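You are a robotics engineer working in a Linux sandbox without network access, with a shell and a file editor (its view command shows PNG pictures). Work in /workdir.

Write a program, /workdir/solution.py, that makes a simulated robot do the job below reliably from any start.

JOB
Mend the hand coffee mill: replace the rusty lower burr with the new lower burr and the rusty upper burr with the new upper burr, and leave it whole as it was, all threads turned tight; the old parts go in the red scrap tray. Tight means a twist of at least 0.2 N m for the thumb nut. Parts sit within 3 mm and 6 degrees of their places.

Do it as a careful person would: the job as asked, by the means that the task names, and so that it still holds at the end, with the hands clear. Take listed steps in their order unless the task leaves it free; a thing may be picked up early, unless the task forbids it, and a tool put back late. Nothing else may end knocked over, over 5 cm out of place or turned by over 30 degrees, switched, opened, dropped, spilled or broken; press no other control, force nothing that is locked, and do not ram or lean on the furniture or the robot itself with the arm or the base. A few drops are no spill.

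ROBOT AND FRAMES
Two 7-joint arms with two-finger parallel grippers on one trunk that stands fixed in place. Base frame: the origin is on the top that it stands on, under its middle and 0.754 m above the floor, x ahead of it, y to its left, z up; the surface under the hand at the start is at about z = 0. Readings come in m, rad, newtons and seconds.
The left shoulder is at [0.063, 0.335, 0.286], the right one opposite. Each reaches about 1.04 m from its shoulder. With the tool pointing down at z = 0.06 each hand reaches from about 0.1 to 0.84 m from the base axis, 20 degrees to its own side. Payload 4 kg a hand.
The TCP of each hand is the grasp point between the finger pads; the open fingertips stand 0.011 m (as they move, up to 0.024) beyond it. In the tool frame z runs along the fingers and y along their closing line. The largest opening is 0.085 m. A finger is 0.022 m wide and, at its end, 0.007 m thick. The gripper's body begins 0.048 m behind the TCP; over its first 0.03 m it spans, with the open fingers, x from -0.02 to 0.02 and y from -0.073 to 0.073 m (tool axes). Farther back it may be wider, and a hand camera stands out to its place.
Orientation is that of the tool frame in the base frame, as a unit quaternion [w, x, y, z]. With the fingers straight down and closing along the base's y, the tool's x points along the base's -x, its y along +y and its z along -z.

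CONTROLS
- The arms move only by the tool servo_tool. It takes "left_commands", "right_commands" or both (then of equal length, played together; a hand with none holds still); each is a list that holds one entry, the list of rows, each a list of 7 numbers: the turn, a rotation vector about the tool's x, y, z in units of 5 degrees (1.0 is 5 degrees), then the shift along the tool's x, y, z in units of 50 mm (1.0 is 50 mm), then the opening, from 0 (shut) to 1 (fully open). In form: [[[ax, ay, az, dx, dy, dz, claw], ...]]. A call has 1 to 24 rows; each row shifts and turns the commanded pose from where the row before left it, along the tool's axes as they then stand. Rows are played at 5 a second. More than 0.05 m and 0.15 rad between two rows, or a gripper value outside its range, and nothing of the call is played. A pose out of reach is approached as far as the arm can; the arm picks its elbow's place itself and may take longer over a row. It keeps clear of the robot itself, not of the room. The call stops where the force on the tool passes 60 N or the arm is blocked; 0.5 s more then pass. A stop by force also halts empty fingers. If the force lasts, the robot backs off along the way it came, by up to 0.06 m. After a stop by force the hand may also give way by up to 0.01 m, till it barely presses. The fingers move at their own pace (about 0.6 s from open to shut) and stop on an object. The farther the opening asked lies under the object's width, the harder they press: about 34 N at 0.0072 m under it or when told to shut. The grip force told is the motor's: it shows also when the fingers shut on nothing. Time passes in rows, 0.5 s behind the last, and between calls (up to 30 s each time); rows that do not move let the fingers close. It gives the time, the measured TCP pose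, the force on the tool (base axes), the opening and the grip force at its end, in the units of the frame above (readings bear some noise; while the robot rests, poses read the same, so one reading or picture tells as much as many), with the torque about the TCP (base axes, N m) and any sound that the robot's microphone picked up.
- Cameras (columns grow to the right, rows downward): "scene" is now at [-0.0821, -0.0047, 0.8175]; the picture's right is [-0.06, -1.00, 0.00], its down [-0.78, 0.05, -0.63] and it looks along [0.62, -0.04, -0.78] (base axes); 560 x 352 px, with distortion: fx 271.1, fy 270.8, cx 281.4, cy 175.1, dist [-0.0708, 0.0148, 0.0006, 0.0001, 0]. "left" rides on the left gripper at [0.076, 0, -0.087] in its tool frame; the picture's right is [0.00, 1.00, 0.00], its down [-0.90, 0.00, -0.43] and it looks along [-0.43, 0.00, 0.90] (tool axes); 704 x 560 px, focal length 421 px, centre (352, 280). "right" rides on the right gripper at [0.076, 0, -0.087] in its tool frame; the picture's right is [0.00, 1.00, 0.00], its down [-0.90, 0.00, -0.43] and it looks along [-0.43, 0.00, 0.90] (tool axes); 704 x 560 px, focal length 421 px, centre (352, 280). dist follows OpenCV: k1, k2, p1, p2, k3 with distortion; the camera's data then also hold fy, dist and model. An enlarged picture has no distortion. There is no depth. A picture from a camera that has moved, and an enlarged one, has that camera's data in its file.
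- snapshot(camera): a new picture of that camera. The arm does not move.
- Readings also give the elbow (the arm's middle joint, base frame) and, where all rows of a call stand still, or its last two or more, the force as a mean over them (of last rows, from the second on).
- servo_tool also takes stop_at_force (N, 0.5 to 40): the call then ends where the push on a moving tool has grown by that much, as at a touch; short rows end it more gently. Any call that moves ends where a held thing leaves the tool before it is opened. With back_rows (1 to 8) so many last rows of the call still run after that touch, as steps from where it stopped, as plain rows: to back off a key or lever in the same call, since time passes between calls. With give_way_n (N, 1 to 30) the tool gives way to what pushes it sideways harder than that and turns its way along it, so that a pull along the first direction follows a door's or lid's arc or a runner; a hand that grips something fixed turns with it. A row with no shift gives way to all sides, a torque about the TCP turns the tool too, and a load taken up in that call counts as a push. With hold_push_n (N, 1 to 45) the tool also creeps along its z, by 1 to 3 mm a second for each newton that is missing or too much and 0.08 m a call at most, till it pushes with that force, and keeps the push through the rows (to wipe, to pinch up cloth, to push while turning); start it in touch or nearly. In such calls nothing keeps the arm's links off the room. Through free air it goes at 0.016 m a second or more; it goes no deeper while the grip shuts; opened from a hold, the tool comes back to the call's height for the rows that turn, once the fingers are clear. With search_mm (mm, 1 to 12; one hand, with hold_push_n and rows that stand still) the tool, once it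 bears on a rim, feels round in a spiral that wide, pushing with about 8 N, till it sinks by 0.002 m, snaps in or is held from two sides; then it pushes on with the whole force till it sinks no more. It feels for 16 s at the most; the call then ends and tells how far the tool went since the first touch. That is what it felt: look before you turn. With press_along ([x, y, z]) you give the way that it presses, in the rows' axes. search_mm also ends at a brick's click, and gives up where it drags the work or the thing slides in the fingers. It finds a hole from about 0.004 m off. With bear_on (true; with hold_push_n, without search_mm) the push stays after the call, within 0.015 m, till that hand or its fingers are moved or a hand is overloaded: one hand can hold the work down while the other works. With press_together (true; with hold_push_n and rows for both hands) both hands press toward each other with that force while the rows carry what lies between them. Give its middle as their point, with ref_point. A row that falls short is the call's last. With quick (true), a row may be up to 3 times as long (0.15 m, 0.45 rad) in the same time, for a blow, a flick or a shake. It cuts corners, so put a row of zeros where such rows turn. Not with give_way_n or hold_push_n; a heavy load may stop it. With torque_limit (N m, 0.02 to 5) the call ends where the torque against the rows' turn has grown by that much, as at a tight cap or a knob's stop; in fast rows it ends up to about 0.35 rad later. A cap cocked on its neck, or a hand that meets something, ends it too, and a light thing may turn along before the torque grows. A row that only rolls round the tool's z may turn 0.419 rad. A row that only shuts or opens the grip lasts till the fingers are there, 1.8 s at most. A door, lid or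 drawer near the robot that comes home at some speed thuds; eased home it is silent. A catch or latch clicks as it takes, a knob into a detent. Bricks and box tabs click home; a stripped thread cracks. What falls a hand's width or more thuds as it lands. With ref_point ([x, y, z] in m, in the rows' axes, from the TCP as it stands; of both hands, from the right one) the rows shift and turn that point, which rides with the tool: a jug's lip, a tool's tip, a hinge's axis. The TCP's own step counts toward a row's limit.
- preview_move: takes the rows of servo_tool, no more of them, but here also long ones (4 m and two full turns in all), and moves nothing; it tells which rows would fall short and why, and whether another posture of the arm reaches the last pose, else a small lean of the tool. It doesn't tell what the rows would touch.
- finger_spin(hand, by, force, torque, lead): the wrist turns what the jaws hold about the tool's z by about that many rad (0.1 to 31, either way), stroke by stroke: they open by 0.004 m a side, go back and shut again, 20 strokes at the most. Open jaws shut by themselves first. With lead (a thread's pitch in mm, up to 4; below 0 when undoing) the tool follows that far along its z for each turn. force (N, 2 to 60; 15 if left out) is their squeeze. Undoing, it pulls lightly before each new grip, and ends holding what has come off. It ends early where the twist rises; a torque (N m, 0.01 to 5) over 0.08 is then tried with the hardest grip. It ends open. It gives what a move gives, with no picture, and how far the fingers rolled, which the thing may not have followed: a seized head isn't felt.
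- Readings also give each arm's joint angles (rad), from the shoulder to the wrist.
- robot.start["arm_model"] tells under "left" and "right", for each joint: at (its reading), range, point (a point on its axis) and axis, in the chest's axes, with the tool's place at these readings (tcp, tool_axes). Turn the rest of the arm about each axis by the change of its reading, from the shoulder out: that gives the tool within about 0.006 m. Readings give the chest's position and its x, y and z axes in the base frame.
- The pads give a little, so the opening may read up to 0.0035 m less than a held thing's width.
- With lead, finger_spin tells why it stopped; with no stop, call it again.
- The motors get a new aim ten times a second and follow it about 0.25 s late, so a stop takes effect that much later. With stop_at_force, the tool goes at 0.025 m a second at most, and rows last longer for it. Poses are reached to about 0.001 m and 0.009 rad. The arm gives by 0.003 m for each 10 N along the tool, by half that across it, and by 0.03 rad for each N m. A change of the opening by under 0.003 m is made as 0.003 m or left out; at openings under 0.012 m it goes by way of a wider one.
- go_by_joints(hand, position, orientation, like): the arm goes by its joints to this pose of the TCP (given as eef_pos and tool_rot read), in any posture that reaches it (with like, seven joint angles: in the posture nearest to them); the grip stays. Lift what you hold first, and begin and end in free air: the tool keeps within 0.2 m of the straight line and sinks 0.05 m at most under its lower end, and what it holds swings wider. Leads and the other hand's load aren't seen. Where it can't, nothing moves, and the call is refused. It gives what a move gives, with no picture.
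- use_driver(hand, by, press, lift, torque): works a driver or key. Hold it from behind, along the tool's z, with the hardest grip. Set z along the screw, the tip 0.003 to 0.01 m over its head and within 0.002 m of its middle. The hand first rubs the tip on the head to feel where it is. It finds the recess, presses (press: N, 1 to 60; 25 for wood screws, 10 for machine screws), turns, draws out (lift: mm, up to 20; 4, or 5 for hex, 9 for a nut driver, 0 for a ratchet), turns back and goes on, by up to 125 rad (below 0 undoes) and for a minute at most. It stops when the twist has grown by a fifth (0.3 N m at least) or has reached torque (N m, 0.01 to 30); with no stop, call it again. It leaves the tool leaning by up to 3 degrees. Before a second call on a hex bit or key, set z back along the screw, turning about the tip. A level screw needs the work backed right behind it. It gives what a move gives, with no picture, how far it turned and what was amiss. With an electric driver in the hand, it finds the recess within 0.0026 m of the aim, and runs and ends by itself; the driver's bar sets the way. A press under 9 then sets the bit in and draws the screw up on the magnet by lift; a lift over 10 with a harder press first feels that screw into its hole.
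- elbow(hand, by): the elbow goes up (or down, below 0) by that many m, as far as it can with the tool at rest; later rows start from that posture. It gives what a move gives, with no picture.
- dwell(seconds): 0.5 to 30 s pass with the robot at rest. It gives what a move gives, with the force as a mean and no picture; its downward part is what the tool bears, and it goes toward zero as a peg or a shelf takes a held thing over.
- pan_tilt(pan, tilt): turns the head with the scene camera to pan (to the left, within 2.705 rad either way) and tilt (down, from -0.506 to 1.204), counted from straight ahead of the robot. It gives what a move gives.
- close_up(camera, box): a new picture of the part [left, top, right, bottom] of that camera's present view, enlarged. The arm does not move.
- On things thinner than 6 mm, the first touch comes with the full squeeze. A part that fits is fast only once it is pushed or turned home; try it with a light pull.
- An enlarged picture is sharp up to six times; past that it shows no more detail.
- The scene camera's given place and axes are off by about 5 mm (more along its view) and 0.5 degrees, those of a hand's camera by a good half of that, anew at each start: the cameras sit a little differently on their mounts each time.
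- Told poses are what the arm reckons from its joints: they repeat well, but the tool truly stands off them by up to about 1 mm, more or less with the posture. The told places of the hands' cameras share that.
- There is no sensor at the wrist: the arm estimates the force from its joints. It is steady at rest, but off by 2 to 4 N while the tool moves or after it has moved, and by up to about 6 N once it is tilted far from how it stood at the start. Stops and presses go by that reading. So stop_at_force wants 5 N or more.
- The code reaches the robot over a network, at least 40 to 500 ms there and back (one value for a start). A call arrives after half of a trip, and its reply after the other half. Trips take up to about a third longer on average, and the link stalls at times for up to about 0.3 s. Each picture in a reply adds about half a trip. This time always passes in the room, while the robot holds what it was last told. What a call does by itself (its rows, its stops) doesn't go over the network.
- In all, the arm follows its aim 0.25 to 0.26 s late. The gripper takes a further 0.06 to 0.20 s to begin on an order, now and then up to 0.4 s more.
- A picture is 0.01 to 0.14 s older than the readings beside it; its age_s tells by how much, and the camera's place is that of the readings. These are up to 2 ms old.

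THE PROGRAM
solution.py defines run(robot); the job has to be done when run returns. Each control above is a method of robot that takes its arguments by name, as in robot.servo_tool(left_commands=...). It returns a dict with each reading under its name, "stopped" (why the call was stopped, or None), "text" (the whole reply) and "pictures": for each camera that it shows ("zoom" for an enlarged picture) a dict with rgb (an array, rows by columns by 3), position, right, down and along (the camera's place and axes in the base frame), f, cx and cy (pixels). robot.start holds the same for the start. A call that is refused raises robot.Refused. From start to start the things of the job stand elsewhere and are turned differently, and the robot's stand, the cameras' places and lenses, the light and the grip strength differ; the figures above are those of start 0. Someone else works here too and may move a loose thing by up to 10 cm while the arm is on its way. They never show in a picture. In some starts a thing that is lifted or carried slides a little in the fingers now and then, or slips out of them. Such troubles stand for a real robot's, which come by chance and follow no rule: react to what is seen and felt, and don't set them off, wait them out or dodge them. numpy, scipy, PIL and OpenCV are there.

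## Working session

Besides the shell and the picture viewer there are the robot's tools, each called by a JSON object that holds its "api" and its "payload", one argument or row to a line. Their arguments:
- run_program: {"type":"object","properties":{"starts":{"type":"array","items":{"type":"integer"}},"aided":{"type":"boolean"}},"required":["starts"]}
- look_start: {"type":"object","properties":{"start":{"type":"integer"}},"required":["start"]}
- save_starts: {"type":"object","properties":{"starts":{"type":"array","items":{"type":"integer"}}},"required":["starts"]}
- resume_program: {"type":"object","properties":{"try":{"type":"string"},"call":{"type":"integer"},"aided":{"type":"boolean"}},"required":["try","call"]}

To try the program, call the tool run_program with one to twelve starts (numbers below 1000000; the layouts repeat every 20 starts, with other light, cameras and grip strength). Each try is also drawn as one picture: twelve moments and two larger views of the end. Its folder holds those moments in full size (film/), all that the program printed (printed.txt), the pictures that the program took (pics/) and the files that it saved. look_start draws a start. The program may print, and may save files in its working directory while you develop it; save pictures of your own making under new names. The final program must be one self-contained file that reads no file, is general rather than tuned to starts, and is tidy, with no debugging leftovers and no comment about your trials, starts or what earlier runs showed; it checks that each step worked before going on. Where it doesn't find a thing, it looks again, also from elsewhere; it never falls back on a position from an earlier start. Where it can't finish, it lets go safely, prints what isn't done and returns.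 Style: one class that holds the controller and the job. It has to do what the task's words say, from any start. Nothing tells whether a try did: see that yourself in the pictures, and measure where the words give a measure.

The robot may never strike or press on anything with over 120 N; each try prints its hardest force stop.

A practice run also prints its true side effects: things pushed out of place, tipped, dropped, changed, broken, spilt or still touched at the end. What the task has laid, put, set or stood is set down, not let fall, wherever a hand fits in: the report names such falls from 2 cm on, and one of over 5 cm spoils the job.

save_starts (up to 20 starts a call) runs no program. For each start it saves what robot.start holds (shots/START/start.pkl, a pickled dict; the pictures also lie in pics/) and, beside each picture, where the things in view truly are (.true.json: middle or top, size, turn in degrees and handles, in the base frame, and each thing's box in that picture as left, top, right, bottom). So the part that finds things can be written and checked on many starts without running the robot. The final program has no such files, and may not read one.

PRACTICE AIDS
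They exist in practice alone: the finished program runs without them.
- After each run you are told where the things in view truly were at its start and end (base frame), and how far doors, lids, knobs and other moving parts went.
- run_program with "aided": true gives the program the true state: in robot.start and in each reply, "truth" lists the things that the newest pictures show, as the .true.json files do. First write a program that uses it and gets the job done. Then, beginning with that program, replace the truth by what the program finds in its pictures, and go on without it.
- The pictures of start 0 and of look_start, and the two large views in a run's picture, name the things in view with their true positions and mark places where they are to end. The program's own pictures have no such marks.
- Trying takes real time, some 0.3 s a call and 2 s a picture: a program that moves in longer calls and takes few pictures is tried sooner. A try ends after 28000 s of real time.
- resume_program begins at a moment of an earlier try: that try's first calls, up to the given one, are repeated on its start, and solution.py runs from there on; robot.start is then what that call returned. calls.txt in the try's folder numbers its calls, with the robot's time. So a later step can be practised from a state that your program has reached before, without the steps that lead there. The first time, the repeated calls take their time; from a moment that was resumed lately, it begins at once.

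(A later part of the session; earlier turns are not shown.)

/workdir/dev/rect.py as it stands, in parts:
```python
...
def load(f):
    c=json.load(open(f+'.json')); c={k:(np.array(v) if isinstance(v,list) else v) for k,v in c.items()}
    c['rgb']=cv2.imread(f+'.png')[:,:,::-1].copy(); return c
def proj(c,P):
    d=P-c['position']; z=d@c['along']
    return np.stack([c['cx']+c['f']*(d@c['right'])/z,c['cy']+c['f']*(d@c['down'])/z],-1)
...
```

{"api": "resume_program", "payload": {
  "try": "006_start0",
  "call": 136,
  "aided": true
}}

```text
start 0: the program ran to its end; ended at 572 s after 128 calls; force stops 0; side effects: none; picture: runs/008_start0/film.png
truly, at the start (base frame, m): new lower burr middle [0.486, -0.175, 0.019], turned 176.0 degrees; new upper burr middle [0.545, -0.25, 0.023], turned 90.0 degrees; burr housing middle [0.505, 0.02, 0.139], turned 90.0 degrees; bean hopper middle [0.505, 0.02, 0.191], turned 90.0 degrees; mill crank middle [0.505, 0.064, 0.246], turned 90.0 degrees; thumb nut middle [0.505, 0.02, 0.247], turned 90.0 degrees; rusty upper burr middle [0.505, 0.02, 0.14], turned 90.0 degrees; mill scrap top [0.545, 0.275, 0.016], turned 90.0 degrees; coffee mill leaflet middle [0.175, 0.02, 0.133], turned 90.0 degrees; coffee mill base middle [0.508, 0.02, 0.131], turned 90.0 degrees
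truly, at the end (base frame, m): new upper burr middle [0.506, 0.02, 0.14], turned 90.0 degrees; burr housing middle [0.506, 0.02, 0.139], turned 93.0 degrees; bean hopper middle [0.506, 0.02, 0.191], turned 88.0 degrees; mill crank middle [0.506, 0.063, 0.246], turned 88.0 degrees; thumb nut middle [0.505, 0.02, 0.247], turned -103.0 degrees; rusty lower burr middle [0.544, 0.298, 0.023], turned 91.0 degrees; rusty upper burr middle [0.544, 0.236, 0.027], turned 90.0 degrees; mill scrap top [0.544, 0.277, 0.016], turned 90.0 degrees; coffee mill base middle [0.508, 0.02, 0.131], turned 90.0 degrees; oak work board middle [0.48, 0.02, 0.006], turned 90.0 degrees; red scrap tray middle [0.544, 0.277, 0.025], turned 90.0 degrees; coffee mill leaflet middle [0.175, 0.02, 0.133], turned 90.0 degrees
.4] [ 0.1 -0.2 -0.2] F [1.1, -0.6, -0.2] T [-0.04, 0.13, -0.15] w 0.0416 g 0.0 j [0.2, 0.9, -1.2, 1.0, 0.8, 1.6, 2.2] []
r go  t 557.4 rt 555 p [0.5017, 0.0201, 0.2667] e [-0.7  0.2 -0.5] [-0.1 -0.1 -0.1] F [0.5, -2.1, 0.0] T [-0.13, 0.07, -0.16] w 0.0276 g 33.5 j [0.2, 0.9, -1.2, 1.0, 0.8, 1.6, 2.1] []
r go tighten t 563.5 rt 578 p [0.5047, 0.0201, 0.2655] e [ 2.3  0.2 -0.7] [ -0.4  -0.3 100.5] F [-3.2, 0.0, -0.1] T [-0.16, -0.08, -0.28] w 0.0276 g 33.6 j [0.9, 0.7, 0.5, 1.1, -0.3, 1.4, -0.6] ['stopped in row 10 (right hand): the torque grew by the amount asked; the commanded pose is now the measured one']
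   TRUE mill crank [0.506, 0.063, 0.246] 88.0 0 [0.224, 0.268]
   TRUE thumb nut [0.505, 0.02, 0.247] -99.0 0 [0.238, 0.256]
   TRUE coffee mill base [0.508, 0.02, 0.131] 90.0 0 [0.012, 0.25]
r go tighten2 t 567.2 rt 592 p [0.5054, 0.0196, 0.2656] e [ 0.7 -0.5  0.1] [-0.2 -0.2 10.5] F [-0.9, 1.0, 0.3] T [-0.24, 0.07, -0.2] w 0.0276 g 34.2 j [0.9, 0.7, 0.6, 1.1, -0.3, 1.4, -0.8] ['stopped in row 7 (right hand): the torque grew by the amount asked; the commanded pose is now the measured one']
   TRUE mill crank [0.506, 0.063, 0.246] 88.0 0 [0.224, 0.268]
   TRUE thumb nut [0.505, 0.02, 0.247] -104.0 0 [0.238, 0.256]
   TRUE coffee mill base [0.508, 0.02, 0.131] 90.0 0 [0.012, 0.25]
r go open t 569.9 rt 599 p [0.5054, 0.0196, 0.2657] e [0.  0.  0.1] [-0.   0.   0.8] F [-0.5, 1.1, 0.2] T [-0.24, 0.05, 0.01] w 0.0416 g 0.0 j [0.9, 0.7, 0.6, 1.1, -0.3, 1.4, -0.8] []
r go  t 571.3 rt 600 p [0.5061, 0.0195, 0.3252] e [ 0.7 -0.1 -0.4] [-0.  -0.1  0.7] F [0.3, 0.4, -0.1] T [-0.22, 0.02, 0.05] w 0.0416 g 0.1 j [0.9, 0.7, 0.6, 0.9, -0.3, 1.6, -0.8] []
   TRUE new lower burr [0.505, 0.019, 0.123] 176.0 0 [0.116, 0.129]
   TRUE new upper burr [0.506, 0.02, 0.14] 90.0 0 [0.129, 0.151]
   TRUE burr housing [0.506, 0.02, 0.139] 93.0 0 [0.104, 0.174]
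   TRUE bean hopper [0.506, 0.02, 0.191] 88.0 0 [0.164, 0.218]
   TRUE mill crank [0.506, 0.063, 0.246] 88.0 0 [0.224, 0.268]
   TRUE thumb nut [0.505, 0.02, 0.247] -103.0 0 [0.238, 0.256]
   TRUE rusty lower burr [0.544, 0.298, 0.023] 91.0 0 [0.016, 0.029]
   TRUE rusty upper burr [0.544, 0.236, 0.027] 90.0 0 [0.016, 0.038]
   TRUE mill scrap None 90.0 None None
   TRUE coffee mill base [0.508, 0.02, 0.131] 90.0 0 [0.012, 0.25]
   TRUE oak work board [0.48, 0.02, 0.006] 90.0 0 [0.0, 0.012]
   TRUE red scrap tray [0.544, 0.277, 0.025] 90.0 0 [0.012, 0.038]
   TRUE coffee mill leaflet [0.175, 0.02, 0.133] 90.0 0 [0.0, 0.265]
```

```bash
cd /workdir; sed -e 's/ j \[[^]]*\]//' -e 's/ e \[[^]]*\] \[[^]]*\]//' -e 's/the force on the tool changed.*/FORCE/' runs/008_start0/printed.txt | cut -c1-280 | grep -E 'TRUE|lift|down|search|tighten|stopped|ABORT|reach' | grep -v 'base .0.508, 0.02, 0.131. 90.0'
```

```text
r go lift t 302.3 rt 23 p [0.4844, -0.1809, 0.0439] F [0.0, -1.9, -9.2] T [0.81, -0.28, -0.03] w 0.056 g 34.4 []
   TRUE new lower burr [0.487, -0.175, 0.029] 176.0 0 [0.022, 0.035]
r go lift t 304.7 rt 28 p [0.4841, -0.181, 0.0642] F [2.4, -1.5, -7.6] T [0.73, 0.0, 0.23] w 0.056 g 33.9 []
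   TRUE new lower burr [0.487, -0.175, 0.049] 176.0 0 [0.042, 0.055]
r go lift t 308.2 rt 36 p [0.4833, -0.1808, 0.1037] F [1.3, -1.8, -10.0] T [0.99, -0.14, 0.06] w 0.056 g 34.0 []
   TRUE new lower burr [0.487, -0.175, 0.089] 176.0 0 [0.083, 0.096]
   TRUE new lower burr [0.506, 0.02, 0.262] 176.0 0 [0.255, 0.268]
r go down t 320.5 rt 61 p [0.502, 0.0132, 0.2315] F [0.5, -1.2, -6.6] T [0.73, -0.24, 0.17] w 0.056 g 34.4 []
r go  t 327.8 rt 90 p [0.5021, 0.0134, 0.1371] F [1.2, -1.9, -3.7] T [0.61, -0.04, 0.33] w 0.056 g 33.8 ["stopped in row 8 (right hand): FORCE
   TRUE new lower burr [0.506, 0.019, 0.123] 176.0 0 [0.116, 0.129]
r go lift t 343.2 rt 115 p [0.5421, -0.2594, 0.06] F [2.6, -2.4, -9.7] T [0.96, -0.07, 0.14] w 0.026 g 34.0 []
   TRUE new upper burr [0.546, -0.25, 0.033] 90.0 0 [0.022, 0.044]
r go lift t 345.7 rt 120 p [0.5424, -0.2599, 0.0803] F [0.9, -0.2, -8.9] T [0.66, -0.11, -0.12] w 0.026 g 33.9 []
   TRUE new upper burr [0.546, -0.25, 0.053] 90.0 0 [0.042, 0.064]
r go lift t 349.2 rt 126 p [0.5423, -0.2594, 0.1208] F [1.0, -1.2, -8.0] T [0.66, -0.07, 0.04] w 0.026 g 33.4 []
   TRUE new upper burr [0.546, -0.25, 0.093] 90.0 0 [0.082, 0.104]
   TRUE new upper burr [0.506, 0.021, 0.266] 90.0 0 [0.255, 0.277]
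r go down t 363.2 rt 153 p [0.501, 0.0101, 0.2481] F [1.8, -1.2, -6.9] T [0.56, -0.04, 0.25] w 0.026 g 34.5 []
r go  t 369.6 rt 175 p [0.5011, 0.0103, 0.1668] F [-0.3, -3.4, -4.2] T [0.61, -0.17, 0.11] w 0.026 g 33.7 ["stopped in row 7 (right hand): FORCE
   TRUE new upper burr [0.506, 0.02, 0.14] 90.0 0 [0.129, 0.151]
   TRUE burr housing [0.508, 0.023, 0.307] 93.0 0 [0.272, 0.342]
l go down t 400.7 rt 236 p [0.5061, 0.0252, 0.183] F [-3.4, -0.1, 0.7] T [0.07, 0.11, 0.14] w 0.0536 g 33.3 []
   TRUE burr housing [0.506, 0.02, 0.139] 93.0 0 [0.104, 0.174]
   TRUE bean hopper [0.507, 0.02, 0.212] 88.0 1 [0.184, 0.239]
l go down t 425.0 rt 288 p [0.4637, 0.0196, 0.2308] F [-1.9, 0.9, 3.0] T [-0.02, -0.17, 0.13] w 0.0044 g 30.9 []
   TRUE burr housing [0.506, 0.02, 0.139] 93.0 0 [0.104, 0.174]
   TRUE bean hopper [0.507, 0.02, 0.191] 88.0 0 [0.164, 0.218]
   TRUE mill crank [0.507, 0.064, 0.276] 90.0 2 [0.252, 0.3]
r go down t 454.3 rt 340 p [0.505, 0.0416, 0.2721] F [-0.4, -0.6, -1.0] T [0.03, 0.02, 0.0] w 0.014 g 34.0 ["stopped in row 7 (right hand): FORCE
r go search t 459.4 rt 354 p [0.505, 0.0412, 0.2482] F [1.3, 1.0, 1.0] T [-0.13, 0.13, -0.01] w 0.014 g 33.9 ['the right tool went since the first touch: [-0.0002, -0.0002, -0.0133]', 'stopped in row 3 (right hand): it sank and bears again, or is held from two sides; the commande
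   TRUE mill crank [0.506, 0.064, 0.244] 89.0 3 [0.22, 0.269]
   TRUE mill crank [0.506, 0.064, 0.244] 89.0 3 [0.22, 0.269]
   TRUE mill crank [0.506, 0.064, 0.244] 89.0 3 [0.22, 0.269]
   TRUE thumb nut [0.509, 0.019, 0.263] -146.0 1 [0.254, 0.272]
r go down t 487.5 rt 393 p [0.5062, 0.0199, 0.2785] F [-1.0, -1.1, 1.3] T [0.08, -0.09, -0.02] w 0.0276 g 34.7 ["stopped in row 5 (right hand): FORCE
r go search t 493.2 rt 411 p [0.5024, 0.0199, 0.2712] F [0.2, 2.0, 0.6] T [-0.26, -0.09, -0.04] w 0.0276 g 34.0 ['the right tool went since the first touch: [-0.0035, 0.0001, -0.0073]', 'stopped in row 3 (right hand): it sank and bears again, or is held from two sides; the comman
   TRUE thumb nut [0.505, 0.02, 0.252] -145.0 0 [0.243, 0.261]
r go tighten t 499.4 rt 433 p [0.5038, 0.0184, 0.2697] F [2.4, -3.2, -2.7] T [-0.16, 0.02, 0.05] w 0.0276 g 33.5 []
   TRUE mill crank [0.506, 0.064, 0.244] 89.0 3 [0.22, 0.269]
   TRUE thumb nut [0.505, 0.02, 0.251] -84.0 0 [0.242, 0.26]
r go tighten t 515.5 rt 468 p [0.5037, 0.0187, 0.2685] F [4.0, -0.6, -0.6] T [-0.36, 0.23, 0.08] w 0.0276 g 34.1 []
   TRUE mill crank [0.506, 0.064, 0.244] 89.0 3 [0.22, 0.269]
   TRUE thumb nut [0.505, 0.02, 0.25] -24.0 0 [0.241, 0.259]
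r go tighten t 531.5 rt 504 p [0.5038, 0.0187, 0.2675] F [2.1, -2.2, -1.0] T [-0.07, 0.2, 0.0] w 0.0276 g 34.1 []
   TRUE mill crank [0.506, 0.064, 0.244] 89.0 3 [0.22, 0.269]
   TRUE thumb nut [0.505, 0.02, 0.249] 36.0 0 [0.24, 0.258]
r go tighten t 547.4 rt 541 p [0.5035, 0.0186, 0.2655] F [1.3, -0.9, -0.2] T [-0.32, -0.08, 0.02] w 0.0276 g 34.0 []
   TRUE mill crank [0.506, 0.064, 0.244] 89.0 3 [0.22, 0.269]
   TRUE thumb nut [0.505, 0.02, 0.248] 96.0 0 [0.239, 0.257]
r go tighten t 563.5 rt 578 p [0.5047, 0.0201, 0.2655] F [-3.2, 0.0, -0.1] T [-0.16, -0.08, -0.28] w 0.0276 g 33.6 ['stopped in row 10 (right hand): the torque grew by the amount asked; the commanded pose is now the measured one']
   TRUE mill crank [0.506, 0.063, 0.246] 88.0 0 [0.224, 0.268]
   TRUE thumb nut [0.505, 0.02, 0.247] -99.0 0 [0.238, 0.256]
r go tighten2 t 567.2 rt 592 p [0.5054, 0.0196, 0.2656] F [-0.9, 1.0, 0.3] T [-0.24, 0.07, -0.2] w 0.0276 g 34.2 ['stopped in row 7 (right hand): the torque grew by the amount asked; the commanded pose is now the measured one']
   TRUE mill crank [0.506, 0.063, 0.246] 88.0 0 [0.224, 0.268]
   TRUE thumb nut [0.505, 0.02, 0.247] -104.0 0 [0.238, 0.256]
   TRUE new lower burr [0.505, 0.019, 0.123] 176.0 0 [0.116, 0.129]
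   TRUE new upper burr [0.506, 0.02, 0.14] 90.0 0 [0.129, 0.151]
   TRUE burr housing [0.506, 0.02, 0.139] 93.0 0 [0.104, 0.174]
   TRUE bean hopper [0.506, 0.02, 0.191] 88.0 0 [0.164, 0.218]
   TRUE mill crank [0.506, 0.063, 0.246] 88.0 0 [0.224, 0.268]
   TRUE thumb nut [0.505, 0.02, 0.247] -103.0 0 [0.238, 0.256]
   TRUE rusty lower burr [0.544, 0.298, 0.023] 91.0 0 [0.016, 0.029]
   TRUE rusty upper burr [0.544, 0.236, 0.027] 90.0 0 [0.016, 0.038]
   TRUE mill scrap None 90.0 None None
   TRUE oak work board [0.48, 0.02, 0.006] 90.0 0 [0.0, 0.012]
   TRUE red scrap tray [0.544, 0.277, 0.025] 90.0 0 [0.012, 0.038]
   TRUE coffee mill leaflet [0.175, 0.02, 0.133] 90.0 0 [0.0, 0.265]
```

```bash
cd /workdir; cat > /tmp/m.py <<'E'
import pickle,json,numpy as np,sys
sys.path.insert(0,'dev')
from rect import proj
from scipy.spatial.transform import Rotation as Rot
np.set_printoptions(precision=2,suppress=True,linewidth=200)
for i in range(0,20):
    s=pickle.load(open(f'shots/{i}/start.pkl','rb'))
    T={}
    for c in ['scene','left','right']:
        for t in json.load(open(f'shots/{i}/pics/000_{c}.true.json'))['things']: T[t['name']]=t
    out=''
    for h,n,d in(('left','mill scrap',[0,0,0]),('right','new upper burr',[-0.02,0,0.002])):
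        c=s['pictures'][h]; q=s[h+'_tool_rot']; R=Rot.from_quat([*q[1:],q[0]]).as_matrix()
        def col(P):
            u,v=proj(c,np.array(P)).astype(int); return np.median(c['rgb'][v-2:v+3,u-2:u+3].reshape(-1,3),0)
        P=np.array(T[n].get('centre',T[n].get('top')))
        out+=f"{1000*R.T@(c['position']-s[h+'_eef_pos'])} {(R.T@c['along'])[0]:.3f} {c['f']} wood {col([P[0]-0.15,P[1]*0.8,0.012])} obj {col(P+d)} | "
    print(i,out,T['new lower burr']['tilt'])
E
python3 /tmp/m.py 2>/dev/null; cd runs/008_start0/pics; ls *.png | tr '\n' ' '
```

```text
0 [ 76.8   1.3 -87.3] -0.430 421.2 wood [108.  79.  47.] obj [113.  42.  37.] | [ 75.68  -2.12 -86.84] -0.430 421.2 wood [124.  94.  58.] obj [122. 120. 112.] |  0
1 [ 76.8   1.3 -87.1] -0.430 421.2 wood [136. 102.  68.] obj [137.  54.  50.] | [ 75.8   -2.23 -86.7 ] -0.430 421.2 wood [126.  92.  60.] obj [125. 120. 117.] |  14
2 [ 79.1   1.1 -86.4] -0.430 421.2 wood [125.  93.  60.] obj [125.  50.  46.] | [ 75.8   -2.35 -86.6 ] -0.431 421.2 wood [136. 106.  70.] obj [122. 119. 113.] |  0
3 [ 76.9   1.3 -87.4] -0.431 421.2 wood [124.  93.  63.] obj [123.  47.  45.] | [ 75.73  -1.93 -86.56] -0.430 421.2 wood [137. 108.  76.] obj [142. 144. 149.] |  0
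4 [ 76.6   1.4 -87.5] -0.429 421.2 wood [121.  89.  59.] obj [124.  50.  48.] | [ 76.09  -2.65 -86.9 ] -0.429 421.2 wood [153. 112.  74.] obj [154. 145. 139.] |  0
5 [ 76.77   1.2  -87.35] -0.431 421.2 wood [116.  84.  51.] obj [117.  43.  38.] | [ 75.82  -2.37 -86.89] -0.430 421.2 wood [119.  90.  57.] obj [107. 102.  92.] |  0
6 [ 77.     1.35 -87.4 ] -0.431 421.2 wood [119.  95.  66.] obj [122.  50.  50.] | [ 75.61  -2.55 -86.6 ] -0.430 421.2 wood [131. 103.  68.] obj [136. 136. 134.] |  0
7 [ 76.8    1.35 -87.1 ] -0.430 421.2 wood [102.  77.  51.] obj [105.  41.  40.] | [ 75.9   -2.35 -86.6 ] -0.430 421.2 wood [129.  98.  67.] obj [112. 108. 104.] |  0
8 [ 77.2    1.25 -87.3 ] -0.431 421.2 wood [117.  86.  56.] obj [111.  42.  39.] | [ 76.1   -2.35 -86.8 ] -0.430 421.2 wood [126.  92.  59.] obj [129. 121. 114.] |  0
9 [ 77.     1.15 -87.7 ] -0.428 421.2 wood [110.  83.  54.] obj [112.  44.  40.] | [ 75.89  -2.22 -86.65] -0.430 421.2 wood [129. 101.  68.] obj [136. 138. 137.] |  0
10 [ 77.02   1.45 -87.35] -0.430 421.2 wood [110.  81.  53.] obj [109.  42.  39.] | [ 75.2   -2.32 -85.4 ] -0.430 421.2 wood [119.  86.  54.] obj [120. 110. 101.] |  0
11 [ 76.7   1.3 -87.3] -0.430 421.2 wood [122.  87.  52.] obj [120.  43.  37.] | [ 75.82  -2.25 -86.75] -0.430 421.2 wood [133.  99.  61.] obj [120. 114. 104.] |  19
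12 [ 77.     1.15 -87.  ] -0.431 421.2 wood [130. 102.  69.] obj [132.  56.  55.] | [ 75.98  -2.22 -86.54] -0.430 421.2 wood [133. 100.  66.] obj [137. 133. 128.] |  14
13 [ 77.17   1.4  -87.15] -0.431 421.2 wood [142. 111.  73.] obj [144.  61.  57.] | [ 75.8  -2.3 -86.6] -0.431 421.2 wood [147. 110.  72.] obj [153. 150. 143.] |  0
14 [ 77.1    1.53 -87.3 ] -0.430 421.2 wood [133.  94.  61.] obj [142.  55.  50.] | [ 75.8  -2.3 -86.7] -0.430 421.2 wood [128.  92.  56.] obj [141. 133. 124.] |  23
15 [ 76.85   1.45 -87.31] -0.430 421.2 wood [122.  93.  62.] obj [122.  49.  47.] | [ 75.9  -2.2 -86.8] -0.430 421.2 wood [135. 116.  82.] obj [118. 126. 127.] |  20
16 [ 76.83   1.35 -87.65] -0.428 421.2 wood [139. 103.  66.] obj [144.  58.  53.] | [ 75.89  -2.01 -86.71] -0.429 421.2 wood [144. 111.  75.] obj [146. 146. 145.] |  16
17 [ 77.     1.33 -87.2 ] -0.431 421.2 wood [129. 101.  69.] obj [130.  52.  52.] | [ 76.1   -2.35 -86.6 ] -0.431 421.2 wood [134. 105.  74.] obj [134. 134. 136.] |  13
18 [ 76.8   1.4 -87.7] -0.429 421.2 wood [115.  87.  55.] obj [121.  48.  45.] | [ 76.    -2.35 -87.1 ] -0.429 421.2 wood [153. 115.  73.] obj [119. 111. 103.] |  18
19 [ 76.9   1.  -87.2] -0.431 421.2 wood [122.  88.  53.] obj [125.  47.  41.] | [ 75.7  -2.2 -86.6] -0.431 421.2 wood [129.  93.  55.] obj [134. 124. 113.] |  0
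170_zoom.png 174_zoom.png 179_zoom.png 182_zoom.png 184_zoom.png 188_zoom.png 195_zoom.png 198_zoom.png 204_zoom.png 206_zoom.png 208_zoom.png 213_zoom.png 219_zoom.png 224_zoom.png 230_left.png 237_zoom.png 246_left.png 250_left.png 260_zoom.png 263_zoom.png 266_right.png 270_zoom.png 273_zoom.png 277_zoom.png 280_zoom.png 283_zoom.png 288_zoom.png 294_zoom.png 299_zoom.png 305_zoom.png 307_zoom.png 310_right.png 
```

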